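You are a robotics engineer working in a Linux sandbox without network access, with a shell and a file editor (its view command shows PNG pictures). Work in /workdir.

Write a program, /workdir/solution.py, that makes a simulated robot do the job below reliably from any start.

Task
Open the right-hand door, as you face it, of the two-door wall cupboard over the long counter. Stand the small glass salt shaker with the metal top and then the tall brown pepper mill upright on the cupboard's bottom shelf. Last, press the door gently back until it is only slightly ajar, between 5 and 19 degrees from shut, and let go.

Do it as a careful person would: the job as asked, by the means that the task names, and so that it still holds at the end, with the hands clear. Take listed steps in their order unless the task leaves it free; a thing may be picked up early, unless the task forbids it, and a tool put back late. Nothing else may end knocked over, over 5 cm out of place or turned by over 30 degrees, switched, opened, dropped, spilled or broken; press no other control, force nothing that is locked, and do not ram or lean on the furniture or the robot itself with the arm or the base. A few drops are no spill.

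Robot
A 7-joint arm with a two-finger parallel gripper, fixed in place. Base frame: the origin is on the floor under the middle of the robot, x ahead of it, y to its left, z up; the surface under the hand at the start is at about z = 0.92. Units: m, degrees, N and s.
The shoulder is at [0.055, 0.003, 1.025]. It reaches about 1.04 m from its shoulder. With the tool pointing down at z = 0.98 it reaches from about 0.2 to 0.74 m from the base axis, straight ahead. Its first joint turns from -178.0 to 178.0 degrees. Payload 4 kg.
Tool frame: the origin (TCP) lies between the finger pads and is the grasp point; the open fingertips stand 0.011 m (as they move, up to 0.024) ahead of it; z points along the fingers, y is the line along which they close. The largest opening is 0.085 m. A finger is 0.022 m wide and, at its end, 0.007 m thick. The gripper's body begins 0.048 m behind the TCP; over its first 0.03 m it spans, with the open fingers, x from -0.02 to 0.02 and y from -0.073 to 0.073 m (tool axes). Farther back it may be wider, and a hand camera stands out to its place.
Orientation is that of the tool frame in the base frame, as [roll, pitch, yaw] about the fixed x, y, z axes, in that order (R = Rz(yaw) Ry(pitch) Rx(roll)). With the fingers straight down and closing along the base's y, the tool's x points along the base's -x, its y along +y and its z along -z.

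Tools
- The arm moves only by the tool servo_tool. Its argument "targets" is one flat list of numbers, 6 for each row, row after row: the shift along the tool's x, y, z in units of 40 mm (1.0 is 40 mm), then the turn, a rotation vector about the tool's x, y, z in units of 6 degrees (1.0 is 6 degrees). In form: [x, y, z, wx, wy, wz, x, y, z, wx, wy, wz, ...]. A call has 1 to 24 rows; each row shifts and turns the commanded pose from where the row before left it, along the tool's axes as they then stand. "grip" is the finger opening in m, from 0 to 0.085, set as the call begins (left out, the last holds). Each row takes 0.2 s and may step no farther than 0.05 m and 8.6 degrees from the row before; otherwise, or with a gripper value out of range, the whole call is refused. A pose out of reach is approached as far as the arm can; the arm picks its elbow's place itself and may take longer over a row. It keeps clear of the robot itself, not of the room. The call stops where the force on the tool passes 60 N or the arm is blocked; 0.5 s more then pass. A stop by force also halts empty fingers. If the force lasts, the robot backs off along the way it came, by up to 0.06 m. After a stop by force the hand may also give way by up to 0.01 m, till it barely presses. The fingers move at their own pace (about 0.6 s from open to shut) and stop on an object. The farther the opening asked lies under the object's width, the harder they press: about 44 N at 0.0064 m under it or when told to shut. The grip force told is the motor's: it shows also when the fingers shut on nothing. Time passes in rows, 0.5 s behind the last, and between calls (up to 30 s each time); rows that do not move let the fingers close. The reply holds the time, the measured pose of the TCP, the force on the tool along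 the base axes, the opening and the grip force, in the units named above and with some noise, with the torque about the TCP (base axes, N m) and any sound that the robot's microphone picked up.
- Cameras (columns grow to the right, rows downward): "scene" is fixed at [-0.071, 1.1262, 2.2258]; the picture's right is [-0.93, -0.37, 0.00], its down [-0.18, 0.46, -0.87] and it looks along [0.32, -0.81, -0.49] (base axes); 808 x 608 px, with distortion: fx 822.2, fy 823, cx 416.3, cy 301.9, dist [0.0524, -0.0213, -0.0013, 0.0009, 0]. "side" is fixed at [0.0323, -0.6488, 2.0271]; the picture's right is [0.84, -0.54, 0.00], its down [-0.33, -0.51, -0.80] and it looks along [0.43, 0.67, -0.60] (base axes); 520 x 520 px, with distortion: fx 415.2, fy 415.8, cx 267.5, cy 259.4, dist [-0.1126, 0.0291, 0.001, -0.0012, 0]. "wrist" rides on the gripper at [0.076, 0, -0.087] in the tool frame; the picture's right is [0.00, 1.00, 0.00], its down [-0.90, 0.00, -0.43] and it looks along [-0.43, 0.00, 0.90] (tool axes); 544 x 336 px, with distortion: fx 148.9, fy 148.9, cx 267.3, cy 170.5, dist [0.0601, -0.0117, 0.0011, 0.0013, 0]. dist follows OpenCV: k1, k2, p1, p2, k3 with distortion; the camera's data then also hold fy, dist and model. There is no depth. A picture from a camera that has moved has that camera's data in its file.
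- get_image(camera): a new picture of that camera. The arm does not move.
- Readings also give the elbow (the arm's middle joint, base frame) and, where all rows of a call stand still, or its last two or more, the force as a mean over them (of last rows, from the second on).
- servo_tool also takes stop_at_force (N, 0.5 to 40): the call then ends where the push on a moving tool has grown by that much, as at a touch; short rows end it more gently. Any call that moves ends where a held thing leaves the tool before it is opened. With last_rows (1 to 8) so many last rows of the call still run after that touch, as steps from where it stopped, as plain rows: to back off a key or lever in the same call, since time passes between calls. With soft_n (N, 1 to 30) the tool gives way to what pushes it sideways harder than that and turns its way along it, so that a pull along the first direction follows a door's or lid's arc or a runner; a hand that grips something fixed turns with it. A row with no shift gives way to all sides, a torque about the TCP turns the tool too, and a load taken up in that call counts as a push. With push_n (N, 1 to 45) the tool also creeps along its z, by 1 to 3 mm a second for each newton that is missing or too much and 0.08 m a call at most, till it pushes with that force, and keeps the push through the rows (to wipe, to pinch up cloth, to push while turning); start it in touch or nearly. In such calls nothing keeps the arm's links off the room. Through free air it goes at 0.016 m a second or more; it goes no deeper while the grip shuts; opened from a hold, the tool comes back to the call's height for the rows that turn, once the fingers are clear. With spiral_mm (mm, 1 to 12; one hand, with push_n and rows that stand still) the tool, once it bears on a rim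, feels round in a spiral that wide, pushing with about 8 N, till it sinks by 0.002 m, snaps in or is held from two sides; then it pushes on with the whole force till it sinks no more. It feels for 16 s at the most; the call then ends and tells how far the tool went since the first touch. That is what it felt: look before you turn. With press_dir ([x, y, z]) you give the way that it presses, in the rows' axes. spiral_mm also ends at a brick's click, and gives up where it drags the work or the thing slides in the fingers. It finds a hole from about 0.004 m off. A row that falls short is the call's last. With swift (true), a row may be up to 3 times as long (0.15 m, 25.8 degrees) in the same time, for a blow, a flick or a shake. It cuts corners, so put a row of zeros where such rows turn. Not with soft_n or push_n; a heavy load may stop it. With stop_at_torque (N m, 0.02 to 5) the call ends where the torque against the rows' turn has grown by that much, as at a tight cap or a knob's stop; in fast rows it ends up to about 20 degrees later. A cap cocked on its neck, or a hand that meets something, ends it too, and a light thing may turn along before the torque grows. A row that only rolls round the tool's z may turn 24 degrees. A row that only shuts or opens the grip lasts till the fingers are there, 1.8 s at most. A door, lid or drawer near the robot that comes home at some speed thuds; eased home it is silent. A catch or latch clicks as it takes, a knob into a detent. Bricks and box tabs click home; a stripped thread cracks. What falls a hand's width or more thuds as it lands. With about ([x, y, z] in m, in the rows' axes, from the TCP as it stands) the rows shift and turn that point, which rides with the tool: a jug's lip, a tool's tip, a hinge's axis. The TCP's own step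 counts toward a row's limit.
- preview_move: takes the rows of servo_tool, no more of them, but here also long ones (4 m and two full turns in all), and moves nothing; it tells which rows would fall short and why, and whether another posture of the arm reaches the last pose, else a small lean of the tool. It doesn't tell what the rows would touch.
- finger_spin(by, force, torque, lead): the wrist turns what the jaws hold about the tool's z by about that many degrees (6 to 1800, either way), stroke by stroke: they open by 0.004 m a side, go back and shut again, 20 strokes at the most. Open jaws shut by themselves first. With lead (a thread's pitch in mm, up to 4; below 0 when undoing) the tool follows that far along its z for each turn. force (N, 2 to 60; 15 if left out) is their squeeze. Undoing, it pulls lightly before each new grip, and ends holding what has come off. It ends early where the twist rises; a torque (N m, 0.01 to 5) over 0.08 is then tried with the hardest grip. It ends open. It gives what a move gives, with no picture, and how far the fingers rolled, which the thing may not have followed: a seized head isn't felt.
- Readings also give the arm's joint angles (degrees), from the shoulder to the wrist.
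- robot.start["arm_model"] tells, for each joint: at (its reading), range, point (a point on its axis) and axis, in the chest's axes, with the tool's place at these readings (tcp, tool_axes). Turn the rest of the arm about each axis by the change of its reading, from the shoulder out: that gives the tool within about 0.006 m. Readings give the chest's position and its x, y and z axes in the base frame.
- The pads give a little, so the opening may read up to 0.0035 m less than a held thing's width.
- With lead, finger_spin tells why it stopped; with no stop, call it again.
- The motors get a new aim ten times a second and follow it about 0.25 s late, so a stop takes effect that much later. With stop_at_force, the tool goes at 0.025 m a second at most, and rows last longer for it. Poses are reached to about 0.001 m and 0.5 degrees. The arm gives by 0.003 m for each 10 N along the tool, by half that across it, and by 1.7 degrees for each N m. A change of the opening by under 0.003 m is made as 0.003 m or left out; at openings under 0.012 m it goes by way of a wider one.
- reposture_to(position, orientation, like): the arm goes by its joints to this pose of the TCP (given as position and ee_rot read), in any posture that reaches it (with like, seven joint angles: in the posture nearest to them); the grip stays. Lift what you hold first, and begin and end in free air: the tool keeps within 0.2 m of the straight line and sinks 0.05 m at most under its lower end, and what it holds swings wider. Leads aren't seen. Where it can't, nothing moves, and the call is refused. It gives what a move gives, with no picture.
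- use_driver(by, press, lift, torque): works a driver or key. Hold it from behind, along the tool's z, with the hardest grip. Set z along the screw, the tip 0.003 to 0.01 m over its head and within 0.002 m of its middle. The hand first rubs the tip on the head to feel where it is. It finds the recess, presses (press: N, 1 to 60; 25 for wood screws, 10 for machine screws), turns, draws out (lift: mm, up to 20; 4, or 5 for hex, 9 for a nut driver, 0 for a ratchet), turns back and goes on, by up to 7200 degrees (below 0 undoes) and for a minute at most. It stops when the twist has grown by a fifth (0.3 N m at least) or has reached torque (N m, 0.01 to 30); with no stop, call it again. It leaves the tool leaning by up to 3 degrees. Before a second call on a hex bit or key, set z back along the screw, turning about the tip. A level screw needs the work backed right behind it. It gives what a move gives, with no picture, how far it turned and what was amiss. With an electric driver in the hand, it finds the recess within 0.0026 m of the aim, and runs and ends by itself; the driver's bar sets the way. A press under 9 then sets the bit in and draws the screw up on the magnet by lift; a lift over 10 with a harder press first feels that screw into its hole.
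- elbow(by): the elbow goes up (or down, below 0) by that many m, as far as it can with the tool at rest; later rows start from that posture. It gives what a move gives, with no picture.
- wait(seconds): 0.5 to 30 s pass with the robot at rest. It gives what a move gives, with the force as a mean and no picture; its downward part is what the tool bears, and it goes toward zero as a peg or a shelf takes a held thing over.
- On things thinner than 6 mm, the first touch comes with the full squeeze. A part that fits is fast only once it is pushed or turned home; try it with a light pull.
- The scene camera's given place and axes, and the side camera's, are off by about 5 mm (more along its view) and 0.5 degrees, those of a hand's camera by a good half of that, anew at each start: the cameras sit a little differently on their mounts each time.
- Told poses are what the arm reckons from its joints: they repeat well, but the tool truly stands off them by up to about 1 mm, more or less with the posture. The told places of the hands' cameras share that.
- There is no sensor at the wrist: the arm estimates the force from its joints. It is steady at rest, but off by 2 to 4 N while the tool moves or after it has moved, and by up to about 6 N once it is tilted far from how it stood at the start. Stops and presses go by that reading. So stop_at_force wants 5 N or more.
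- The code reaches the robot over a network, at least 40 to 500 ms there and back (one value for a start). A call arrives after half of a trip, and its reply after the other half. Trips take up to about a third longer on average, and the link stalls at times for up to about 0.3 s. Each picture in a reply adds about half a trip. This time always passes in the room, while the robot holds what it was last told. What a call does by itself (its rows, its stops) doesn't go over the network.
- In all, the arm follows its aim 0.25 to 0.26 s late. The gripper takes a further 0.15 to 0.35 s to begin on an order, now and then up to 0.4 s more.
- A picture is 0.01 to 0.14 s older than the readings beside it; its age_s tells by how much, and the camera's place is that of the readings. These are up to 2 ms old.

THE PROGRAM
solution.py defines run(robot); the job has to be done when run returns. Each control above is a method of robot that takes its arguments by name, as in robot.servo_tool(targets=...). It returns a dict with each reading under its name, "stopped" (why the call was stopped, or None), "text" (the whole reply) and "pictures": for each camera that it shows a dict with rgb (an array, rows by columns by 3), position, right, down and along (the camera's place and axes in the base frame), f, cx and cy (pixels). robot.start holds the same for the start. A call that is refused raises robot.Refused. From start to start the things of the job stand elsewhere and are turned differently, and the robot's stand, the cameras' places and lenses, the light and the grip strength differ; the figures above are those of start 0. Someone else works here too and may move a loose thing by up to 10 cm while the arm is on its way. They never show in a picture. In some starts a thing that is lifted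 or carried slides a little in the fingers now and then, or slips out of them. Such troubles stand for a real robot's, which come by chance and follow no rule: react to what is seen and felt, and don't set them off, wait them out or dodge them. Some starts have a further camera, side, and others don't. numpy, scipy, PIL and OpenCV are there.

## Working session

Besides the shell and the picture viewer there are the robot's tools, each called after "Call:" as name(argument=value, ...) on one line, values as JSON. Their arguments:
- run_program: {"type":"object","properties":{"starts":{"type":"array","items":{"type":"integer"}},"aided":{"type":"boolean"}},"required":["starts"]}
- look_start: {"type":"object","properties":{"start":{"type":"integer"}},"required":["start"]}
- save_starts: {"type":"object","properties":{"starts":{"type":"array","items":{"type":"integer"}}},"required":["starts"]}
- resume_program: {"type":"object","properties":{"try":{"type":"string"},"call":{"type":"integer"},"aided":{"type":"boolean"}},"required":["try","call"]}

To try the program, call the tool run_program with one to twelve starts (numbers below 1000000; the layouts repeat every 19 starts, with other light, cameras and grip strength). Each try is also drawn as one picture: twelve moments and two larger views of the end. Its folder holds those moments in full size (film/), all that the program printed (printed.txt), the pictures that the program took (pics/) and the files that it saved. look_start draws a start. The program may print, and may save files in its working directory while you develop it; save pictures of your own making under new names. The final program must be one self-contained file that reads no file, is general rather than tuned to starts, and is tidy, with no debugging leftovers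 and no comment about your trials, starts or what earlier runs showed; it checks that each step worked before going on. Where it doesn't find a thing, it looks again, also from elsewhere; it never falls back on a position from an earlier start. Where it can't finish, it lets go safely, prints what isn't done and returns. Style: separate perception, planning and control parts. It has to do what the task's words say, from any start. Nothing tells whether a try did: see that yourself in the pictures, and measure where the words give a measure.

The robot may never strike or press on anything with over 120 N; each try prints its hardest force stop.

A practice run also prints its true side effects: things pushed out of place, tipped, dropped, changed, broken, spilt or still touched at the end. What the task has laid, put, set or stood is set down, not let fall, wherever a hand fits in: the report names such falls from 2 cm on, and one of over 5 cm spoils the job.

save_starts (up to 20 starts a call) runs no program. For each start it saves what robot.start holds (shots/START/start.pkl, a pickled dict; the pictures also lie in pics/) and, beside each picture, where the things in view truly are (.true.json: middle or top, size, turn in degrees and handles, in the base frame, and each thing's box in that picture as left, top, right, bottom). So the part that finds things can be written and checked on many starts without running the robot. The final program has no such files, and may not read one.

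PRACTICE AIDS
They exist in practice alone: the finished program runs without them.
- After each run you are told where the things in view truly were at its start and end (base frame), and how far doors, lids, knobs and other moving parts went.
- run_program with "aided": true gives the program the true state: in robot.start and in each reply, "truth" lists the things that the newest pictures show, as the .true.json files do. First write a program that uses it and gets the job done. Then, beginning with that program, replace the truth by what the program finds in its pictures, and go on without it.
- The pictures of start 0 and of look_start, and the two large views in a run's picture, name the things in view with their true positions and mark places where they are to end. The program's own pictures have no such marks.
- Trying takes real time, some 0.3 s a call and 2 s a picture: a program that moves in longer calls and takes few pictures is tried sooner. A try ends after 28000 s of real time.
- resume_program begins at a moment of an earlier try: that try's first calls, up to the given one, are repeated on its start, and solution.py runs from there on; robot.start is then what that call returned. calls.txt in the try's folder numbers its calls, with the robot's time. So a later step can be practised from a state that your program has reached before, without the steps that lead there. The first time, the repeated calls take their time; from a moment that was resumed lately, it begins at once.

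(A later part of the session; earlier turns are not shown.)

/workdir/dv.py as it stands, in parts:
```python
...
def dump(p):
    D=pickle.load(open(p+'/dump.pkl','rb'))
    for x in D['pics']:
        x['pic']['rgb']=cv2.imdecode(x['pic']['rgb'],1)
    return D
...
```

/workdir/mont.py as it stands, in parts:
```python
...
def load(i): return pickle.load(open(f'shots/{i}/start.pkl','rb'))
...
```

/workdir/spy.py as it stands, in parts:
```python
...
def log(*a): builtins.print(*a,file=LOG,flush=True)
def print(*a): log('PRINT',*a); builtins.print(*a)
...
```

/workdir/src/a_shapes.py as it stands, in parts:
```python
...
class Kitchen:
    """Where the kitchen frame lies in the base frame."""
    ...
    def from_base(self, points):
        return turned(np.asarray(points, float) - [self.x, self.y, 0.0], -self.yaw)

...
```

```bash
cd /workdir && for s in 116 115 118; do echo == $s; grep -n -B7 -A5 'slipped' runs/021_start$s/log.txt | cut -c1-210; done
```

```text
== 116
77-  55 pic wrist stow/take/grip_item
78-* again m0.90 pepp [ 0.47  -0.154  1.01 ] up true None 0.1s
79-* again m0.80 pepp [ 0.47  -0.154  1.01 ] up true None 0.0s
80-  56 servo t136 grip_item r10 {'stop_at_force': 10} [0.4709, -0.1538, 1.0044] F [-0.9, 0.2, 0.9] g 0.0852 0.1 [  67 -105   87  126   30   23   68]  
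81-  57 servo t138 grip_item r4 {'grip': 0.0} [0.4706, -0.1539, 1.0045] F [-1.3, 0.0, 0.6] g 0.048 40.4 [  67 -105   87  126   30   24   68]  
82-  58 servo t142 lift r15  [0.4223, -0.1542, 1.2159] F [-1.0, 0.1, -2.0] g 0.048 40.3 [ 62 -82  61 121  10  29  53]  
83-  59 servo t145 travel r14  [0.4785, -0.0324, 1.3425] F [-0.3, -0.5, -0.7] g 0.0104 2.6 [ 55 -46  44 127  -4  -6  34] stopped in row 11: the held thing left the tool; the commanded pose is thud
84:PRINT Trouble: the item slipped out of the fingers.
85-  60 servo t147 set_gap r4 {'grip': 0.085} [0.4783, -0.0324, 1.3425] F [-0.5, -0.5, -0.7] g 0.0848 0.0 [ 55 -46  44 128  -4  -6  34]  thud
86-  61 wait t150 note_loss r0 {'seconds': 2.0} [0.4783, -0.0325, 1.3425] F [-0.5, -0.5, -0.7] g 0.0848 0.0 [ 55 -46  44 128  -4  -6  34]  
87-  62 pic wrist stow/take/find
88-  63 pic scene stow/take/find
89-  64 pic side stow/take/find
== 115
44-* again m0.61 salt [0.372 0.077 0.964] up true None 0.0s
45-  31 servo t82 grip_item r10 {'stop_at_force': 10} [0.3705, 0.0775, 0.9716] F [0.3, -1.2, -1.4] g 0.0851 0.0 [100 -65 121 123 -26  55 131]  
46-  32 servo t84 grip_item r4 {'grip': 0.0} [0.3705, 0.0773, 0.9717] F [0.3, -0.9, -1.6] g 0.0372 22.5 [100 -66 121 123 -26  55 131]  
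47-  33 servo t86 lift r14  [0.3988, 0.0777, 1.0861] F [0.4, 0.6, -4.0] g 0.0182 2.6 [ 99 -52 110 116 -35  66 120] stopped in row 9: the held thing left the tool; the commanded pose is  
48-  34 servo t88 set_gap r4 {'grip': 0.085} [0.3987, 0.0776, 1.0862] F [0.9, 0.6, -3.9] g 0.0851 0.1 [ 99 -52 110 116 -35  66 120]  
49-  35 wait t91 note_loss r0 {'seconds': 2.0} [0.3987, 0.0776, 1.0862] F [0.9, 0.6, -4.0] g 0.0851 0.0 [ 99 -52 110 116 -35  66 120]  
50-  36 servo t93 lift r6  [0.4093, 0.0773, 1.1817] F [0.0, -0.9, -2.5] g 0.0851 0.1 [ 95 -43 102 109 -41  74 110]  
51:PRINT Trouble: the item slipped out of the fingers.
52-  37 pic wrist stow/take/find
53-  38 pic scene stow/take/find
54-  39 pic side stow/take/find
55-* locate sup0.43 close0.00 salt [0.381 0.064 0.964] up true None 13.4s
56-* locate sup0.73 close0.00 pepp [ 0.517 -0.075  1.01 ] up true None 1.1s
--
96-  69 pic wrist stow/take/grip_item
97-* again m0.71 pepp [ 0.522 -0.061  1.01 ] up true None 0.0s
98-* again m0.68 pepp [ 0.518 -0.064  1.01 ] up true None 0.0s
99-  70 servo t193 grip_item r9 {'stop_at_force': 10} [0.5189, -0.0639, 1.0056] F [-0.8, 0.1, -1.9] g 0.0847 0.0 [  84 -105   79  122   48   29   47]  
100-  71 servo t195 grip_item r4 {'grip': 0.0} [0.5186, -0.0641, 1.0057] F [-0.8, 0.0, -2.1] g 0.0479 21.8 [  84 -106   79  122   48   29   47]  
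101-  72 servo t199 lift r16  [0.4251, -0.0642, 1.2154] F [0.4, 3.5, -4.7] g 0.0479 21.5 [ 76 -84  52 121  28  36  30]  
102-  73 servo t202 travel r17  [0.467, 0.005, 1.3439] F [1.2, -0.9, -1.9] g 0.0 18.5 [ 66 -51  43 118  21  15  11] stopped in row 9: the held thing left the tool; the commanded pose is  thud
103:PRINT Trouble: the item slipped out of the fingers.
104-  74 servo t204 set_gap r4 {'grip': 0.085} [0.467, 0.0048, 1.3437] F [1.2, -1.1, -1.9] g 0.0851 0.1 [ 66 -51  43 118  21  15  11]  
105-  75 wait t206 note_loss r0 {'seconds': 2.0} [0.467, 0.0048, 1.3437] F [1.2, -1.1, -2.0] g 0.0851 0.1 [ 66 -51  43 118  21  15  11]  
106-  76 pic wrist stow/take/find
107-  77 pic scene stow/take/find
108-  78 pic side stow/take/find
== 118
75-  56 pic wrist stow/take/grip_item
76-* again m0.76 pepp [ 0.272 -0.04   1.01 ] up true None 0.0s
77-* again m0.81 pepp [ 0.272 -0.04   1.01 ] up true None 0.0s
78-  57 servo t165 grip_item r9 {'stop_at_force': 10} [0.273, -0.0414, 1.0046] F [3.4, 0.5, -0.3] g 0.0853 0.0 [ 62 -68 117 129 -16  66 127]  
79-  58 servo t168 grip_item r4 {'grip': 0.0} [0.273, -0.0413, 1.0047] F [3.4, 0.6, -0.2] g 0.0483 34.0 [ 62 -68 117 129 -16  66 127]  
80-  59 servo t172 lift r16  [0.3675, -0.0424, 1.2153] F [3.9, 1.8, -1.9] g 0.0483 33.6 [ 66 -47  94 112 -42  77 108]  
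81-  60 servo t175 travel r14  [0.4112, -0.0065, 1.3641] F [5.0, 2.2, 1.2] g 0.0259 3.3 [ 31 -32  55 116 -69  58  97] stopped in row 10: the held thing left the tool; the commanded pose is thud, thud
82:PRINT Trouble: the item slipped out of the fingers.
83-  61 servo t177 set_gap r4 {'grip': 0.085} [0.4111, -0.0065, 1.3642] F [4.8, 1.9, 1.4] g 0.0853 0.1 [ 31 -32  55 116 -69  58  97]  
84-  62 wait t180 note_loss r0 {'seconds': 2.0} [0.4111, -0.0065, 1.3642] F [4.6, 2.0, 1.6] g 0.0853 0.0 [ 31 -32  55 116 -69  58  97]  
85-  63 pic wrist stow/take/find
86-  64 pic scene stow/take/find
87-  65 pic side stow/take/find
--
101-* again m0.86 pepp [0.439 0.155 0.945] lie77 true None 0.0s
102-  75 servo t229 grip_item r10 {'stop_at_force': 10} [0.438, 0.1506, 0.9467] F [2.4, -0.7, 1.2] g 0.0799 0.1 [ 36  19  21 104 -10  58  66]  
103-  76 servo t232 grip_item r4 {'grip': 0.0} [0.438, 0.151, 0.9476] F [1.3, -0.3, 0.8] g 0.0481 33.5 [ 37  19  22 104 -10  58  66]  
104-  77 servo t235 lift r15  [0.3812, 0.1502, 1.1141] F [1.3, 0.7, 1.1] g 0.0389 0.0 [41  5 19 89 -3 85 55] stopped in row 13: the held thing left the tool; the commanded pose is thud
105-  78 servo t238 set_gap r4 {'grip': 0.085} [0.3815, 0.1504, 1.114] F [1.2, 0.2, 1.0] g 0.0853 0.0 [41  5 19 89 -3 86 55]  
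106-  79 wait t241 note_loss r0 {'seconds': 2.0} [0.3815, 0.1504, 1.114] F [1.3, 0.1, 1.0] g 0.0853 0.1 [41  5 19 89 -3 86 55]  
107-  80 servo t242 lift r3  [0.3816, 0.1505, 1.1567] F [2.4, 0.1, 0.1] g 0.0853 0.1 [40  5 19 82 -3 93 55]  
108:PRINT Trouble: the item slipped out of the fingers.
109-  81 pic wrist stow/take/find
110-  82 pic scene stow/take/find
111-  83 pic side stow/take/find
112-* locate sup1.61 close0.87 pepp [0.377 0.126 0.945] lie77 true None 9.6s
113-* handling style -0.052 Pick c2.1 L1 E0 [ 1.337 -0.009  0.13   1.546  0.   ] | Place c7.2 L2 E0 [0.102 0.195 0.227 0.   ] 15.3s
```

View /workdir/runs/021_start116/film.png

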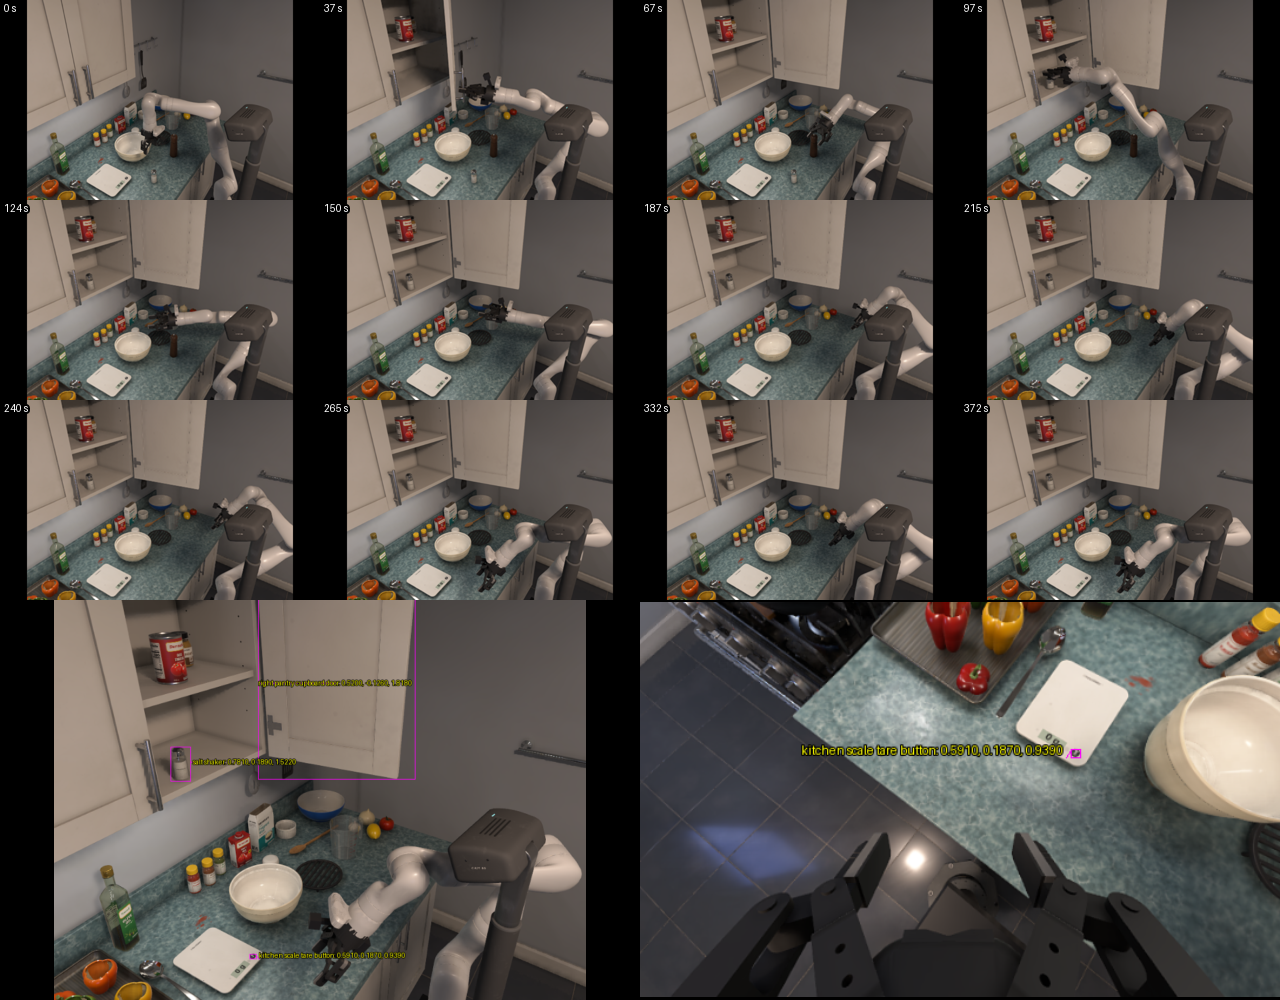

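```bash
cd /workdir && cat > s6.py <<'EOF'
import glob,re,pickle,numpy as np
exec(open('src/a_shapes.py').read())
np.set_printoptions(precision=2,suppress=True,linewidth=200)
for d in sorted(glob.glob('runs/0[12]*')):
    try: D=pickle.load(open(d+'/dump.pkl','rb')); L=open(d+'/log.txt').read().split('\n')
    except Exception: continue
    Ks=[x['kitchen'] for x in D['pics'] if x.get('kitchen')]
    if not Ks: continue
    K=Kitchen(*Ks[-1])
    for i,l in enumerate(L):
        if 'left the tool' not in l or 'grip' in l.split('[')[0]: continue
        n=int(l.split()[0]); o=D['log'][n-1][2]; p=K.from_base(o['position'])
        R=Rotation.from_euler('xyz',o['ee_rot'],degrees=True).as_matrix()
        it=[re.match(r'\* again m\S+ (\w+)',x)[1] for x in L[:i] if x.startswith('* again')]
        if not it: continue
        it=it[-1]; nxt=[re.match(r'\* again m(\S+) \w+ \[(.*?)\] (\S+)',x) for x in L[i:] if x.startswith('* again') and it in x]
        nxt=[m for m in nxt if float(m[1])>.3]
        if nxt:
            e=K.from_base(np.array(nxt[0][2].split(),float)); s='-> %s moved %.2f %s'%(e[:2],np.linalg.norm((e-p)[:2]),nxt[0][3])
        else: s='-> ?'
        print(d[5:],it,p,'hd %4.0f'%np.degrees(np.arctan2(R[1,2],R[0,2])-K.yaw),s)
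EOF
python s6.py
```

```text
014_start66 salt [-0.3   0.13  1.15] hd    6 -> [-0.3   0.13] moved 0.00 up
014_start66 salt [-0.34  0.13  1.02] hd   12 -> [-0.35  0.12] moved 0.01 lie12
015_start66 salt [-0.26  0.3   1.2 ] hd  -93 -> [-0.23  0.34] moved 0.05 lie-95
015_start80 salt [-0.3   0.43  1.05] hd  100 -> [-0.3   0.43] moved 0.00 up
015_start80 pepp [-0.26  0.11  1.27] hd   47 -> [-0.4   0.13] moved 0.14 lie167
015_start80 pepp [-0.37  0.13  1.01] hd  -15 -> [-0.39  0.13] moved 0.02 lie169
016_start76 salt [-0.3   0.11  1.09] hd -123 -> [-0.29  0.12] moved 0.01 lie-124
016_start84 salt [-0.27  0.33  1.19] hd  113 -> [-0.25  0.3 ] moved 0.04 lie105
016_start84 salt [-0.26  0.31  1.22] hd   82 -> [-0.26  0.37] moved 0.06 lie83
016_start84 salt [-0.27  0.38  1.  ] hd  -98 -> [-0.26  0.37] moved 0.01 lie81
016_start85 salt [-0.35  0.15  1.02] hd  -10 -> [-0.35  0.15] moved 0.00 lie170
017_start87 salt [-0.28  0.53  1.06] hd  -18 -> [-0.28  0.54] moved 0.01 up
017_start92 pepp [-0.3  -0.09  1.18] hd   45 -> [-0.22 -0.2 ] moved 0.13 lie-53
017_start92 pepp [-0.28 -0.17  1.26] hd  -17 -> [-0.12 -0.27] moved 0.19 lie9
017_start93 pepp [-0.26 -0.13  1.24] hd  -18 -> [-0.23  0.01] moved 0.15 lie71
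018_start92 pepp [-0.3  -0.17  1.2 ] hd    9 -> [-0.3  -0.14] moved 0.03 lie3
018_start92 pepp [-0.3  -0.14  1.09] hd    7 -> [-0.31 -0.13] moved 0.01 lie3
019_start100 salt [-0.28  0.28  1.21] hd   15 -> [-0.25  0.28] moved 0.03 lie10
019_start100 salt [-0.28  0.28  1.05] hd -171 -> [-0.24  0.22] moved 0.07 lie14
019_start100 pepp [-0.26  0.12  1.32] hd   64 -> ?
021_start115 salt [-0.32  0.18  1.09] hd   86 -> [-0.34  0.17] moved 0.02 up
021_start115 pepp [-0.25  0.1   1.34] hd   30 -> [-0.22 -0.03] moved 0.14 lie-70
021_start116 pepp [-0.24  0.06  1.34] hd   18 -> ?
021_start118 pepp [-0.25  0.14  1.36] hd   41 -> [-0.23  0.3 ] moved 0.16 lie77
021_start118 pepp [-0.28  0.3   1.11] hd   81 -> [-0.29  0.27] moved 0.02 lie77
```

Call:
run_program(starts=[120,121,122,123,124,125,126,127,128,129,130,131])

```text
start 120: the program ran to its end; ended at 230 s after 82 calls; force stops 0; side effects: none; picture: runs/022_start120/film.png
truly, at the start (base frame, m): right pantry cupboard door middle [0.727, 0.101, 1.818], turned to 0.0 degrees (shut 0.0, open 108.0); salt shaker middle [0.307, 0.052, 0.964], turned 99.0 degrees; pepper mill middle [0.401, -0.083, 1.01], turned -67.0 degrees; kitchen scale tare button middle [0.591, 0.187, 0.939], slid to -0.0 (shut 0.0, open 0.002); stoneware mixing bowl middle [0.69, 0.0, 0.977], turned -90.0 degrees; kitchen scale middle [0.675, 0.245, 0.929], turned -88.0 degrees; trivet middle [0.65, -0.25, 0.929], turned -82.0 degrees; dial middle [0.825, -0.18, 0.968], turned to 0.0 degrees (shut 0.0, open 355.0)
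truly, at the end (base frame, m): right pantry cupboard door middle [0.684, 0.098, 1.818], turned to 12.2 degrees (shut 0.0, open 108.0); salt shaker middle [0.776, 0.215, 1.522], turned 39.0 degrees; pepper mill middle [0.814, 0.086, 1.568], turned -109.0 degrees
truly, parts that move: right pantry cupboard door turns from 0 (shut) to 108 (open) degrees: 0 at the start, 0 to 99 on the way, 12.2 at the end; kitchen scale tare button slides from 0 (shut) to 2 (open) mm: -0 at the start, -0 to -0 on the way, -0 at the end; dial turns from 0 (shut) to 355 (open) degrees: 0 at the start, 0 to 0 on the way, 0 at the end; left pantry cupboard door turns from 0 (shut) to 108 (open) degrees: 0 at the start, 0 to 0 on the way, 0 at the end
Done: both are on the shelf and the door is ajar.

start 121: the program ran to its end; ended at 223 s after 79 calls; force stops 0; side effects: none; picture: runs/022_start121/film.png
truly, at the start (base frame, m): right pantry cupboard door middle [0.627, -0.199, 1.818], turned to 0.0 degrees (shut 0.0, open 108.0); salt shaker middle [0.287, 0.058, 0.964], turned 111.0 degrees; pepper mill middle [0.4, -0.36, 1.01], turned 150.0 degrees; kitchen scale tare button middle [0.491, -0.113, 0.939], slid to -0.0 (shut 0.0, open 0.002); kitchen scale middle [0.575, -0.055, 0.929], turned -88.0 degrees; stoneware mixing bowl middle [0.59, -0.3, 0.977], turned -90.0 degrees; serving spoon middle [0.61, 0.078, 0.931], turned 2.0 degrees; pepper top middle [0.522, 0.178, 0.944], turned -90.0 degrees; hollowed pepper middle [0.63, 0.185, 0.961], turned -53.0 degrees; lid middle [0.868, -0.117, 1.014], turned -86.0 degrees; lid middle [0.88, -0.057, 1.014], turned -98.0 degrees; lid middle [0.88, -0.182, 1.014], turned -74.0 degrees; spice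 jar middle [0.868, -0.117, 0.97], turned -86.0 degrees; lid middle [0.86, -0.277, 1.051], turned -98.0 degrees; lid middle [0.865, 0.05, 1.201], turned -80.0 degrees; olive oil bottle middle [0.865, 0.05, 1.064], turned -80.0 degrees
truly, at the end (base frame, m): right pantry cupboard door middle [0.586, -0.202, 1.818], turned to 11.7 degrees (shut 0.0, open 108.0); pepper mill middle [0.718, -0.213, 1.568], turned 145.0 degrees
truly, parts that move: right pantry cupboard door turns from 0 (shut) to 108 (open) degrees: 0 at the start, 0 to 87.8 on the way, 11.7 at the end; kitchen scale tare button slides from 0 (shut) to 2 (open) mm: -0 at the start, -0 to -0 on the way, -0 at the end; left pantry cupboard door turns from 0 (shut) to 108 (open) degrees: 0 at the start, 0 to 0 on the way, 0 at the end; dial turns from 0 (shut) to 355 (open) degrees: 0 at the start, 0 to 0 on the way, 0 at the end
Done: both are on the shelf and the door is ajar.

start 122: the program ran to its end; ended at 235 s after 79 calls; force stops 0; side effects: none; picture: runs/022_start122/film.png
truly, at the start (base frame, m): right pantry cupboard door middle [0.627, 0.001, 1.818], turned to 0.0 degrees (shut 0.0, open 108.0); salt shaker middle [0.394, 0.115, 0.964], turned 3.0 degrees; pepper mill middle [0.333, -0.189, 1.01], turned -86.0 degrees; kitchen scale tare button middle [0.491, 0.087, 0.939], slid to -0.0 (shut 0.0, open 0.002); stoneware mixing bowl middle [0.59, -0.1, 0.977], turned -90.0 degrees; kitchen scale middle [0.575, 0.145, 0.929], turned -88.0 degrees; pepper top middle [0.522, 0.378, 0.944], turned -90.0 degrees; serving spoon middle [0.61, 0.278, 0.931], turned 2.0 degrees
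truly, at the end (base frame, m): right pantry cupboard door middle [0.587, -0.001, 1.818], turned to 11.3 degrees (shut 0.0, open 108.0); salt shaker middle [0.719, 0.093, 1.522], turned 35.0 degrees; pepper mill middle [0.72, 0.001, 1.568], turned -124.0 degrees
truly, parts that move: right pantry cupboard door turns from 0 (shut) to 108 (open) degrees: 0 at the start, 0 to 100.1 on the way, 11.3 at the end; kitchen scale tare button slides from 0 (shut) to 2 (open) mm: -0 at the start, -0 to -0 on the way, -0 at the end; left pantry cupboard door turns from 0 (shut) to 108 (open) degrees: 0 at the start, 0 to 0 on the way, 0 at the end; dial turns from 0 (shut) to 355 (open) degrees: 0 at the start, 0 to 0 on the way, 0 at the end
Done: both are on the shelf and the door is ajar.

start 123: the program ran to its end; ended at 514 s after 147 calls; force stops 0; side effects: mill tipped; mill was dropped, not set down; pepper mill was let fall 10 cm into its place; picture: runs/022_start123/film.png
truly, at the start (base frame, m): right pantry cupboard door middle [0.677, -0.349, 1.818], turned to 0.0 degrees (shut 0.0, open 108.0); salt shaker middle [0.261, -0.421, 0.964], turned -141.0 degrees; pepper mill middle [0.395, -0.614, 1.01], turned -150.0 degrees; pepper top middle [0.572, 0.028, 0.944], turned -90.0 degrees; hollowed pepper middle [0.615, 0.135, 0.964], turned -90.0 degrees; kitchen scale tare button middle [0.541, -0.263, 0.939], slid to -0.0 (shut 0.0, open 0.002); hollowed pepper middle [0.68, 0.035, 0.961], turned -53.0 degrees; kitchen scale middle [0.625, -0.205, 0.929], turned -88.0 degrees; top prep unit drawer middle [0.559, 0.007, 0.786], slid to 0.0 (shut 0.0, open 0.595); serving spoon middle [0.66, -0.072, 0.931], turned 2.0 degrees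; baking sheet middle [0.728, 0.132, 0.932], turned -90.0 degrees; hollowed pepper middle [0.76, 0.14, 0.963], turned -16.0 degrees
truly, at the end (base frame, m): right pantry cupboard door middle [0.473, -0.506, 1.818], turned to 80.3 degrees (shut 0.0, open 108.0); salt shaker middle [0.743, -0.249, 1.522], turned -57.0 degrees; bottom pantry cupboard shelf top [0.84, -0.15, 1.478], turned -90.0 degrees; pepper mill middle [0.343, -0.682, 0.946], turned 139.0 degrees; trivet middle [0.6, -0.7, 0.929], turned -82.0 degrees; stoneware mixing bowl middle [0.64, -0.45, 0.977], turned -90.0 degrees
truly, parts that move: right pantry cupboard door turns from 0 (shut) to 108 (open) degrees: 0 at the start, 0 to 80.4 on the way, 80.3 at the end; kitchen scale tare button slides from 0 (shut) to 2 (open) mm: -0 at the start, -0 to -0 on the way, -0 at the end; top prep unit drawer slides from 0 (shut) to 595 (open) mm: 0 at the start, 0 to 0 on the way, 0 at the end; left pantry cupboard door turns from 0 (shut) to 108 (open) degrees: 0 at the start, 0 to 0 on the way, 0 at the end; dial turns from 0 (shut) to 355 (open) degrees: 0 at the start, 0 to 0 on the way, 0 at the end; left pot cupboard door turns from 0 (shut) to 108 (open) degrees: 0 at the start, 0 to 0 on the way, 0 at the end
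Trouble: the item slipped out of the fingers.
Trouble: the item slipped out of the fingers.
Trouble: the arm finds no clear way.
Trouble: there is no way to take the pepper mill from where it is.
Trouble: there is no way to take the pepper mill from where it is.
Trouble: there is no way to take the pepper mill from where it is.
Trouble: there is no way to take the pepper mill from where it is.
Trouble: there is no way to take the pepper mill from where it is.
Trouble: there is no way to take the pepper mill from where it is.
Trouble: there is no way to take the pepper mill from where it is.
Trouble: there is no way to take the pepper mill from where it is.
Trouble: the pepper mill isn't where it seemed to be.
Trouble: there is no way to take the pepper mill from where it is.
Trouble: there is no way to take the pepper mill from where it is.
Trouble: there is no way to take the pepper mill from where it is.
Stopped, as there is no way to take the pepper mill from where it is. Not done: stand the pepper mill on the shelf; press the door back till it is ajar.

start 124: the program ran to its end; ended at 225 s after 80 calls; force stops 0; side effects: none; picture: runs/022_start124/film.png
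truly, at the start (base frame, m): right pantry cupboard door middle [0.627, 0.101, 1.818], turned to 0.0 degrees (shut 0.0, open 108.0); salt shaker middle [0.372, 0.252, 0.964], turned 20.0 degrees; pepper mill middle [0.293, 0.014, 1.01], turned 4.0 degrees; stoneware mixing bowl middle [0.59, 0.0, 0.977], turned -90.0 degrees; trivet middle [0.55, -0.25, 0.929], turned -82.0 degrees; dial middle [0.725, -0.18, 0.968], turned to 0.0 degrees (shut 0.0, open 355.0); kitchen timer middle [0.725, -0.18, 0.937], turned -105.0 degrees; kitchen scale tare button middle [0.491, 0.187, 0.939], slid to -0.0 (shut 0.0, open 0.002); lid middle [0.86, 0.0, 1.051], turned -98.0 degrees; measuring jug middle [0.55, -0.45, 0.992], turned -104.0 degrees; kitchen scale middle [0.575, 0.245, 0.929], turned -88.0 degrees; fragrant rice box middle [0.87, -0.14, 1.005], turned -85.0 degrees; tomato puree carton middle [0.86, 0.0, 0.986], turned -98.0 degrees; lid middle [0.88, 0.095, 1.014], turned -74.0 degrees
truly, at the end (base frame, m): right pantry cupboard door middle [0.592, 0.099, 1.818], turned to 10.1 degrees (shut 0.0, open 108.0); pepper mill middle [0.713, 0.082, 1.568], turned -82.0 degrees
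truly, parts that move: right pantry cupboard door turns from 0 (shut) to 108 (open) degrees: 0 at the start, 0 to 100.9 on the way, 10.1 at the end; dial turns from 0 (shut) to 355 (open) degrees: 0 at the start, 0 to 0 on the way, 0 at the end; kitchen scale tare button slides from 0 (shut) to 2 (open) mm: -0 at the start, -0 to -0 on the way, -0 at the end; left pantry cupboard door turns from 0 (shut) to 108 (open) degrees: 0 at the start, 0 to 0 on the way, 0 at the end
Done: both are on the shelf and the door is ajar.

start 125: the program ran to its end; ended at 224 s after 82 calls; force stops 0; side effects: none; picture: runs/022_start125/film.png
truly, at the start (base frame, m): right pantry cupboard door middle [0.627, 0.001, 1.818], turned to 0.0 degrees (shut 0.0, open 108.0); salt shaker middle [0.339, 0.338, 0.964], turned -89.0 degrees; pepper mill middle [0.36, 0.129, 1.01], turned 163.0 degrees; kitchen scale tare button middle [0.491, 0.087, 0.939], slid to -0.0 (shut 0.0, open 0.002); kitchen scale middle [0.575, 0.145, 0.929], turned -88.0 degrees; stoneware mixing bowl middle [0.59, -0.1, 0.977], turned -90.0 degrees; serving spoon middle [0.61, 0.278, 0.931], turned 2.0 degrees; pepper top middle [0.522, 0.378, 0.944], turned -90.0 degrees; hollowed pepper middle [0.63, 0.385, 0.961], turned -53.0 degrees; lid middle [0.868, 0.095, 1.014], turned -86.0 degrees; lid middle [0.88, 0.155, 1.014], turned -98.0 degrees; lid middle [0.86, -0.065, 1.051], turned -98.0 degrees; lid middle [0.88, 0.03, 1.014], turned -74.0 degrees; spice jar middle [0.868, 0.095, 0.97], turned -86.0 degrees; olive oil bottle middle [0.865, 0.25, 1.064], turned -80.0 degrees; hollowed pepper middle [0.565, 0.485, 0.964], turned -90.0 degrees
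truly, at the end (base frame, m): right pantry cupboard door middle [0.586, -0.002, 1.818], turned to 11.7 degrees (shut 0.0, open 108.0); salt shaker middle [0.716, 0.094, 1.522], turned -77.0 degrees; pepper mill middle [0.719, -0.01, 1.568], turned 78.0 degrees
truly, parts that move: right pantry cupboard door turns from 0 (shut) to 108 (open) degrees: 0 at the start, 0 to 99.9 on the way, 11.7 at the end; kitchen scale tare button slides from 0 (shut) to 2 (open) mm: -0 at the start, -0 to -0 on the way, -0 at the end; left pantry cupboard door turns from 0 (shut) to 108 (open) degrees: 0 at the start, 0 to 0 on the way, 0 at the end; second prep unit drawer slides from 0 (shut) to 595 (open) mm: 0 at the start, 0 to 0 on the way, 0 at the end; dial turns from 0 (shut) to 355 (open) degrees: 0 at the start, 0 to 0 on the way, 0 at the end
Done: both are on the shelf and the door is ajar.

start 126: the program ran to its end; ended at 385 s after 122 calls; force stops 0; side effects: salt tipped; picture: runs/022_start126/film.png
truly, at the start (base frame, m): right pantry cupboard door middle [0.727, 0.301, 1.818], turned to 0.0 degrees (shut 0.0, open 108.0); salt shaker middle [0.34, 0.475, 0.964], turned -1.0 degrees; pepper mill middle [0.516, 0.249, 1.01], turned 160.0 degrees; trivet middle [0.65, -0.05, 0.929], turned -82.0 degrees; stoneware mixing bowl middle [0.69, 0.2, 0.977], turned -90.0 degrees; measuring jug middle [0.65, -0.25, 0.992], turned -104.0 degrees
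truly, at the end (base frame, m): right pantry cupboard door middle [0.52, 0.075, 1.818], turned to 100.2 degrees (shut 0.0, open 108.0); salt shaker middle [0.349, 0.916, 0.939], turned 46.0 degrees; pepper mill middle [0.516, 0.249, 1.01], turned 160.0 degrees; kitchen scale tare button middle [0.591, 0.387, 0.939], slid to -0.0 (shut 0.0, open 0.002)
truly, parts that move: right pantry cupboard door turns from 0 (shut) to 108 (open) degrees: 0 at the start, 0 to 100.2 on the way, 100.2 at the end; dial turns from 0 (shut) to 355 (open) degrees: 0 at the start, 0 to 0 on the way, 0 at the end; kitchen scale tare button slides from 0 (shut) to 2 (open) mm: -0 at the start, -0 to -0 on the way, -0 at the end; left pantry cupboard door turns from 0 (shut) to 108 (open) degrees: 0 at the start, 0 to 0 on the way, 0 at the end; top prep unit drawer slides from 0 (shut) to 595 (open) mm: 0 at the start, 0 to 0 on the way, 0 at the end
Trouble: the salt shaker isn't seen standing on the shelf.
Trouble: the salt shaker isn't seen.
Trouble: the salt shaker isn't seen.
Stopped, as the salt shaker isn't seen. Not done: stand the salt shaker on the shelf; stand the pepper mill on the shelf; press the door back till it is ajar.

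start 127: the program ran to its end; ended at 215 s after 76 calls; force stops 0; side effects: none; picture: runs/022_start127/film.png
truly, at the start (base frame, m): right pantry cupboard door middle [0.655, 0.302, 1.818], turned to 0.0 degrees (shut 0.0, open 108.0); salt shaker middle [0.56, 0.074, 0.964], turned -63.0 degrees; pepper mill middle [0.397, -0.028, 1.01], turned -140.0 degrees; kitchen scale tare button middle [0.498, 0.267, 0.939], slid to -0.0 (shut 0.0, open 0.002); stoneware mixing bowl middle [0.7, 0.205, 0.977], turned -45.0 degrees
truly, at the end (base frame, m): right pantry cupboard door middle [0.626, 0.27, 1.818], turned to 12.4 degrees (shut 0.0, open 108.0); salt shaker middle [0.617, 0.412, 1.522], turned -104.0 degrees; pepper mill middle [0.731, 0.352, 1.568], turned -167.0 degrees
truly, parts that move: right pantry cupboard door turns from 0 (shut) to 108 (open) degrees: 0 at the start, 0 to 87.8 on the way, 12.4 at the end; kitchen scale tare button slides from 0 (shut) to 2 (open) mm: -0 at the start, -0 to -0 on the way, -0 at the end; left pantry cupboard door turns from 0 (shut) to 108 (open) degrees: 0 at the start, 0 to 0 on the way, 0 at the end; dial turns from 0 (shut) to 355 (open) degrees: 0 at the start, 0 to 0 on the way, 0 at the end
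Done: both are on the shelf and the door is ajar.

start 128: the program ran to its end; ended at 274 s after 84 calls; force stops 0; side effects: none; picture: runs/022_start128/film.png
truly, at the start (base frame, m): right pantry cupboard door middle [0.627, 0.001, 1.818], turned to 0.0 degrees (shut 0.0, open 108.0); salt shaker middle [0.223, -0.01, 0.964], turned 97.0 degrees; pepper mill middle [0.265, -0.131, 1.01], turned 5.0 degrees; kitchen scale tare button middle [0.491, 0.087, 0.939], slid to -0.0 (shut 0.0, open 0.002); stoneware mixing bowl middle [0.59, -0.1, 0.977], turned -90.0 degrees; kitchen scale middle [0.575, 0.145, 0.929], turned -88.0 degrees; trivet middle [0.55, -0.35, 0.929], turned -82.0 degrees; serving spoon middle [0.61, 0.278, 0.931], turned 2.0 degrees; pepper top middle [0.522, 0.378, 0.944], turned -90.0 degrees
truly, at the end (base frame, m): right pantry cupboard door middle [0.586, -0.002, 1.818], turned to 11.7 degrees (shut 0.0, open 108.0); salt shaker middle [0.679, 0.097, 1.522], turned -169.0 degrees; bottom pantry cupboard shelf top [0.79, 0.2, 1.478], turned -90.0 degrees; pepper mill middle [0.719, -0.086, 1.568], turned 78.0 degrees
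truly, parts that move: right pantry cupboard door turns from 0 (shut) to 108 (open) degrees: 0 at the start, 0 to 99.9 on the way, 11.7 at the end; kitchen scale tare button slides from 0 (shut) to 2 (open) mm: -0 at the start, -0 to -0 on the way, -0 at the end; left pantry cupboard door turns from 0 (shut) to 108 (open) degrees: 0 at the start, 0 to 0 on the way, 0 at the end
Trouble: the arm was held up on its way.
Done: both are on the shelf and the door is ajar.

start 129: the program ran to its end; ended at 244 s after 81 calls; force stops 0; side effects: none; picture: runs/022_start129/film.png
truly, at the start (base frame, m): right pantry cupboard door middle [0.677, 0.051, 1.818], turned to 0.0 degrees (shut 0.0, open 108.0); salt shaker middle [0.327, 0.204, 0.964], turned 171.0 degrees; pepper mill middle [0.323, -0.091, 1.01], turned -108.0 degrees; kitchen scale tare button middle [0.541, 0.137, 0.939], slid to -0.0 (shut 0.0, open 0.002); stoneware mixing bowl middle [0.64, -0.05, 0.977], turned -90.0 degrees; kitchen scale middle [0.625, 0.195, 0.929], turned -88.0 degrees; serving spoon middle [0.66, 0.328, 0.931], turned 2.0 degrees; pepper top middle [0.572, 0.428, 0.944], turned -90.0 degrees; trivet middle [0.6, -0.3, 0.929], turned -82.0 degrees; hollowed pepper middle [0.68, 0.435, 0.961], turned -53.0 degrees; lid middle [0.918, 0.092, 1.014], turned -86.0 degrees; dial middle [0.775, -0.23, 0.968], turned to 0.0 degrees (shut 0.0, open 355.0); lid middle [0.91, -0.068, 1.051], turned -98.0 degrees
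truly, at the end (base frame, m): right pantry cupboard door middle [0.64, 0.049, 1.818], turned to 10.7 degrees (shut 0.0, open 108.0); salt shaker middle [0.768, 0.172, 1.522], turned 82.0 degrees; pepper mill middle [0.777, 0.071, 1.568], turned -148.0 degrees
truly, parts that move: right pantry cupboard door turns from 0 (shut) to 108 (open) degrees: 0 at the start, 0 to 101 on the way, 10.7 at the end; kitchen scale tare button slides from 0 (shut) to 2 (open) mm: -0 at the start, -0 to -0 on the way, -0 at the end; dial turns from 0 (shut) to 355 (open) degrees: 0 at the start, 0 to 0 on the way, 0 at the end; left pantry cupboard door turns from 0 (shut) to 108 (open) degrees: 0 at the start, 0 to 0 on the way, 0 at the end
Done: both are on the shelf and the door is ajar.

start 130: the program ran to its end; ended at 262 s after 88 calls; force stops 0; side effects: none; picture: runs/022_start130/film.png
truly, at the start (base frame, m): right pantry cupboard door middle [0.577, 0.151, 1.818], turned to 0.0 degrees (shut 0.0, open 108.0); salt shaker middle [0.239, -0.065, 0.964], turned 172.0 degrees; pepper mill middle [0.187, -0.137, 1.01], turned 91.0 degrees; stoneware mixing bowl middle [0.54, 0.05, 0.977], turned -90.0 degrees; trivet middle [0.5, -0.2, 0.929], turned -82.0 degrees; kitchen scale tare button middle [0.441, 0.237, 0.939], slid to -0.0 (shut 0.0, open 0.002); dial middle [0.675, -0.13, 0.968], turned to 0.0 degrees (shut 0.0, open 355.0); kitchen timer middle [0.675, -0.13, 0.937], turned -105.0 degrees; measuring jug middle [0.5, -0.4, 0.992], turned -104.0 degrees; lid middle [0.767, -0.06, 1.051], turned -98.0 degrees; tomato puree carton middle [0.767, -0.06, 0.986], turned -98.0 degrees; kitchen scale middle [0.525, 0.295, 0.929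], turned -88.0 degrees; lid middle [0.787, 0.035, 1.014], turned -74.0 degrees; lid middle [0.775, 0.1, 1.014], turned -86.0 degrees
truly, at the end (base frame, m): right pantry cupboard door middle [0.536, 0.148, 1.818], turned to 11.8 degrees (shut 0.0, open 108.0); salt shaker middle [0.672, 0.233, 1.522], turned -77.0 degrees; pepper mill middle [0.666, 0.138, 1.568], turned 62.0 degrees
truly, parts that move: right pantry cupboard door turns from 0 (shut) to 108 (open) degrees: 0 at the start, 0 to 100 on the way, 11.8 at the end; kitchen scale tare button slides from 0 (shut) to 2 (open) mm: -0 at the start, -0 to -0 on the way, -0 at the end; dial turns from 0 (shut) to 355 (open) degrees: 0 at the start, 0 to 0 on the way, 0 at the end; left pantry cupboard door turns from 0 (shut) to 108 (open) degrees: 0 at the start, 0 to 0 on the way, 0 at the end
Done: both are on the shelf and the door is ajar.

start 131: the program ran to its end; ended at 646 s after 191 calls; force stops 0; side effects: none; picture: runs/022_start131/film.png
truly, at the start (base frame, m): right pantry cupboard door middle [0.627, -0.099, 1.818], turned to 0.0 degrees (shut 0.0, open 108.0); salt shaker middle [0.298, -0.245, 0.964], turned -106.0 degrees; pepper mill middle [0.3, -0.489, 1.01], turned 58.0 degrees; kitchen scale tare button middle [0.491, -0.013, 0.939], slid to -0.0 (shut 0.0, open 0.002); stoneware mixing bowl middle [0.59, -0.2, 0.977], turned -90.0 degrees; kitchen scale middle [0.575, 0.045, 0.929], turned -88.0 degrees; serving spoon middle [0.61, 0.178, 0.931], turned 2.0 degrees; lid middle [0.88, -0.135, 1.014], turned -98.0 degrees; lid middle [0.868, -0.195, 1.014], turned -86.0 degrees; dial middle [0.725, -0.38, 0.968], turned to 0.0 degrees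 (shut 0.0, open 355.0); trivet middle [0.55, -0.45, 0.929], turned -82.0 degrees; pepper top middle [0.522, 0.278, 0.944], turned -90.0 degrees; kitchen timer middle [0.725, -0.38, 0.937], turned -105.0 degrees; spice jar middle [0.88, -0.135, 0.97], turned -98.0 degrees; spice jar middle [0.868, -0.195, 0.97], turned -86.0 degrees; hollowed pepper middle [0.63, 0.285, 0.961], turned -53.0 degrees
truly, at the end (base frame, m): right pantry cupboard door middle [0.419, -0.302, 1.818], turned to 93.4 degrees (shut 0.0, open 108.0); pepper mill middle [0.442, -0.264, 1.009], turned 69.0 degrees; trivet middle [0.55, -0.45, 0.929], turned -82.0 degrees; stoneware mixing bowl middle [0.59, -0.2, 0.977], turned -90.0 degrees; kitchen scale tare button middle [0.491, -0.013, 0.939], slid to -0.0 (shut 0.0, open 0.002)
truly, parts that move: right pantry cupboard door turns from 0 (shut) to 108 (open) degrees: 0 at the start, 0 to 93.4 on the way, 93.4 at the end; kitchen scale tare button slides from 0 (shut) to 2 (open) mm: -0 at the start, -0 to -0 on the way, -0 at the end; dial turns from 0 (shut) to 355 (open) degrees: 0 at the start, 0 to 0 on the way, 0 at the end; left pantry cupboard door turns from 0 (shut) to 108 (open) degrees: 0 at the start, 0 to 0 on the way, 0 at the end
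Trouble: the item slipped out of the fingers.
Trouble: the pepper mill is no longer in front of the hand.
Trouble: the pepper mill is no longer in front of the hand.
Trouble: the pepper mill is no longer in front of the hand.
Trouble: the pepper mill is no longer in front of the hand.
Trouble: the pepper mill is no longer in front of the hand.
Trouble: the pepper mill is no longer in front of the hand.
Trouble: the arm finds no clear way.
Trouble: the pepper mill is no longer in front of the hand.
Trouble: the pepper mill is no longer in front of the hand.
Trouble: the pepper mill is no longer in front of the hand.
Trouble: the pepper mill is no longer in front of the hand.
Trouble: the pepper mill is no longer in front of the hand.
Trouble: the pepper mill is no longer in front of the hand.
Stopped, as the pepper mill is no longer in front of the hand. Not done: stand the pepper mill on the shelf; press the door back till it is ajar.
```

```bash
cd /workdir; grep -n 'slipped' runs/022_start123/log.txt | head; sed -n '/grip_item/,$p' runs/022_start123/log.txt | grep -vE 'pic (scene|side)' | awk '/pepp/ && /again/ {f=1} f' | cut -c1-190 | head -90
```

```text
50:PRINT Trouble: the item slipped out of the fingers.
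113:PRINT Trouble: the item slipped out of the fingers.
* again m0.82 pepp [ 0.398 -0.613  1.01 ] up true None 0.1s
* again m0.79 pepp [ 0.398 -0.612  1.01 ] up true None 0.1s
  77 servo t240 grip_item r9 {'stop_at_force': 10} [0.3985, -0.6121, 1.0049] F [0.3, 0.8, -4.9] g 0.0851 0.0 [  56 -102   86  103  -22   -7  123]  
  78 servo t243 grip_item r4 {'grip': 0.0} [0.3979, -0.6123, 1.0048] F [0.1, 1.0, -4.6] g 0.0485 33.4 [  56 -102   86  103  -22   -7  123]  
  79 servo t246 lift r14  [0.3732, -0.6126, 1.2153] F [-2.6, 2.1, -5.2] g 0.0485 34.1 [ 52 -69  85  97 -41   2 109]  
  80 servo t248 travel r19  [0.3845, -0.5429, 1.2611] F [-3.8, 1.5, -5.2] g 0.0315 2.8 [ 49 -66  74 107 -46 -12 109] stopped in row 5: the held thing left the tool; the commanded pose is  th
PRINT Trouble: the item slipped out of the fingers.
  81 servo t250 set_gap r4 {'grip': 0.085} [0.3845, -0.5428, 1.2611] F [-3.9, 1.7, -5.4] g 0.0847 0.1 [ 49 -66  74 107 -46 -12 109]  
  82 wait t253 note_loss r0 {'seconds': 2.0} [0.3845, -0.5428, 1.2611] F [-3.7, 1.8, -5.1] g 0.0847 0.0 [ 49 -66  74 107 -46 -12 109]  
  83 pic wrist stow/take/find
* locate sup0.80 close0.00 pepp [ 0.31  -0.666  0.945] lie-123 true None 13.3s
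* handling style -0.384 Pick c10.9 L2 E0 [-2.14   0.     0.16   1.025  0.082] | Place c26.7 L3 E1 [ 0.068  0.196 -0.088  0.028] 16.6s
  86 servo t280 travel r14  [0.3811, -0.4318, 1.2624] F [0.4, 2.5, -1.5] g 0.0847 0.1 [  97  -22  105   70 -117  -91  109]  
  87 servo t283 travel r9  [0.3424, -0.6138, 1.0771] F [-0.4, 0.0, 2.0] g 0.0847 0.0 [ 108  -51  123   45 -107  -96   96]  
  88 pic wrist stow/take
* locate sup1.01 close0.72 pepp [ 0.306 -0.679  0.945] lie-124 true None 9.8s
* review n1 9.2 -> None 0.0s
* review n250 9.2 -> None 0.1s
PRINT Trouble: the arm finds no clear way.
  91 pic wrist stow/take/find
* locate sup1.00 close0.72 pepp [ 0.307 -0.678  0.945] lie-123 true None 14.6s
* handling style 0.008 Drag c5.4 L1 E0 [0.015 0.21  0.611 0.037 0.035] | None 6.0s
  94 servo t313 travel r4  [0.3764, -0.5385, 1.1606] F [0.3, 0.8, -1.0] g 0.0847 0.0 [ 108  -41  117   52 -110  -98  101]  
  95 pic wrist stow/take
* locate sup1.34 close0.77 pepp [ 0.306 -0.681  0.945] lie-124 true None 9.8s
  98 servo t326 set_gap r4 {'grip': 0.072} [0.3764, -0.5384, 1.1607] F [0.6, 1.4, -0.8] g 0.072 0.0 [ 108  -41  117   52 -110  -98  101]  
  99 servo t329 grip_item r13  [0.3667, -0.5721, 0.9959] F [0.1, 1.2, 0.1] g 0.072 0.0 [111 -48 131  87 -88 -82  63]  
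  100 pic wrist stow/take/grip_item
* again m0.70 pepp [ 0.308 -0.675  0.945] lie-124 true None 0.1s
* again m0.72 pepp [ 0.305 -0.68   0.945] lie-124 true None 0.1s
  101 servo t333 grip_item r10 {'stop_at_force': 10} [0.3461, -0.6177, 0.9572] F [1.5, 3.1, -2.0] g 0.072 0.1 [107 -52 133  85 -82 -78  62]  
  102 servo t335 grip_item r4 {'grip': 0.0} [0.3466, -0.6172, 0.9585] F [1.7, 1.3, -0.4] g 0.0568 35.7 [107 -52 133  86 -82 -78  62]  
  103 servo t337 slide_free r6 {'stop_at_force': 15} [0.3812, -0.6175, 0.9583] F [-1.5, 3.2, 2.3] g 0.0568 34.9 [112 -55 134  79 -83 -80  65]  
  104 servo t339 set_gap r4 {'grip': 0.072} [0.3817, -0.6176, 0.9571] F [0.1, 2.5, -1.4] g 0.072 0.0 [112 -55 134  79 -83 -80  65]  
  105 servo t342 slide_free r12  [0.3823, -0.6171, 1.1469] F [-0.5, 2.8, -2.6] g 0.072 0.0 [113 -44 128  61 -92 -88  90]  
  106 servo t344 set_gap r4 {'grip': 0.085} [0.3824, -0.6171, 1.1472] F [-0.6, 2.6, -2.6] g 0.0847 0.1 [113 -44 128  61 -92 -88  90]  
  107 pic wrist stow/take/find
* locate sup1.36 close0.69 pepp [ 0.345 -0.687  0.945] lie-117 true None 12.6s
PRINT Trouble: there is no way to take the pepper mill from where it is.
  110 pic wrist stow/take/find
* locate sup1.33 close0.68 pepp [ 0.345 -0.687  0.945] lie-117 true None 9.0s
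PRINT Trouble: there is no way to take the pepper mill from where it is.
  113 pic wrist stow/take/find
* locate sup1.35 close0.68 pepp [ 0.345 -0.688  0.945] lie-116 true None 9.7s
PRINT Trouble: there is no way to take the pepper mill from where it is.
  116 pic wrist stow/take/find
* locate sup1.36 close0.69 pepp [ 0.345 -0.687  0.945] lie-117 true None 9.3s
PRINT Trouble: there is no way to take the pepper mill from where it is.
  119 pic wrist stow/take/find
* locate sup1.35 close0.69 pepp [ 0.344 -0.687  0.945] lie-118 true None 10.9s
PRINT Trouble: there is no way to take the pepper mill from where it is.
  122 pic wrist stow/take/find
* locate sup1.37 close0.69 pepp [ 0.345 -0.687  0.945] lie-117 true None 10.2s
PRINT Trouble: there is no way to take the pepper mill from where it is.
  125 pic wrist stow/take/find
* locate sup1.37 close0.70 pepp [ 0.345 -0.687  0.945] lie-117 true None 10.1s
PRINT Trouble: there is no way to take the pepper mill from where it is.
  128 pic wrist stow/take/find
* locate sup1.37 close0.69 pepp [ 0.345 -0.688  0.945] lie-117 true None 9.1s
PRINT Trouble: there is no way to take the pepper mill from where it is.
  131 pic wrist stow/take/find
* locate sup0.34 close0.41 pepp [ 0.366 -0.649  1.01 ] up true None 9.0s
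* handling style -0.052 Pick c1.0 L2 E0 [-0.797  0.004  0.145  0.401  0.   ] | Place c7.1 L2 E0 [ 0.073  0.186 -0.205  0.001] 5.4s
  134 servo t474 travel r8  [0.3347, -0.5747, 1.1813] F [-0.5, 1.7, -2.7] g 0.0847 0.0 [ 63 -19 110 110 -65 -28  74]  
* review n1 1.0 -> None 0.0s
* review n250 1.0 -> Pick c0.6 L1 E0 [-0.828  0.003  0.131  0.375  0.   ] 0.1s
  135 servo t476 travel r4  [0.2785, -0.5518, 1.1604] F [-1.3, 3.2, -2.0] g 0.0847 0.1 [ 32 -32  93 114 -41   0  76]  
  136 pic wrist stow/take
* locate sup0.22 close-0.08 pepp [ 0.381 -0.641  1.01 ] up true None 8.8s
PRINT Trouble: the pepper mill isn't where it seemed to be.
  139 pic wrist stow/take/find
* locate sup1.23 close0.80 pepp [ 0.347 -0.683  0.945] lie-117 true None 9.1s
PRINT Trouble: there is no way to take the pepper mill from where it is.
  142 pic wrist stow/take/find
* locate sup1.23 close0.79 pepp [ 0.346 -0.683  0.945] lie-117 true None 8.7s
PRINT Trouble: there is no way to take the pepper mill from where it is.
  145 pic wrist stow/take/find
* locate sup1.22 close0.78 pepp [ 0.346 -0.684  0.945] lie-117 true None 8.9s
PRINT Trouble: there is no way to take the pepper mill from where it is.
PRINT Stopped, as there is no way to take the pepper mill from where it is. Not done: stand the pepper mill on the shelf; press the door back till it is ajar.
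real 904 s
```

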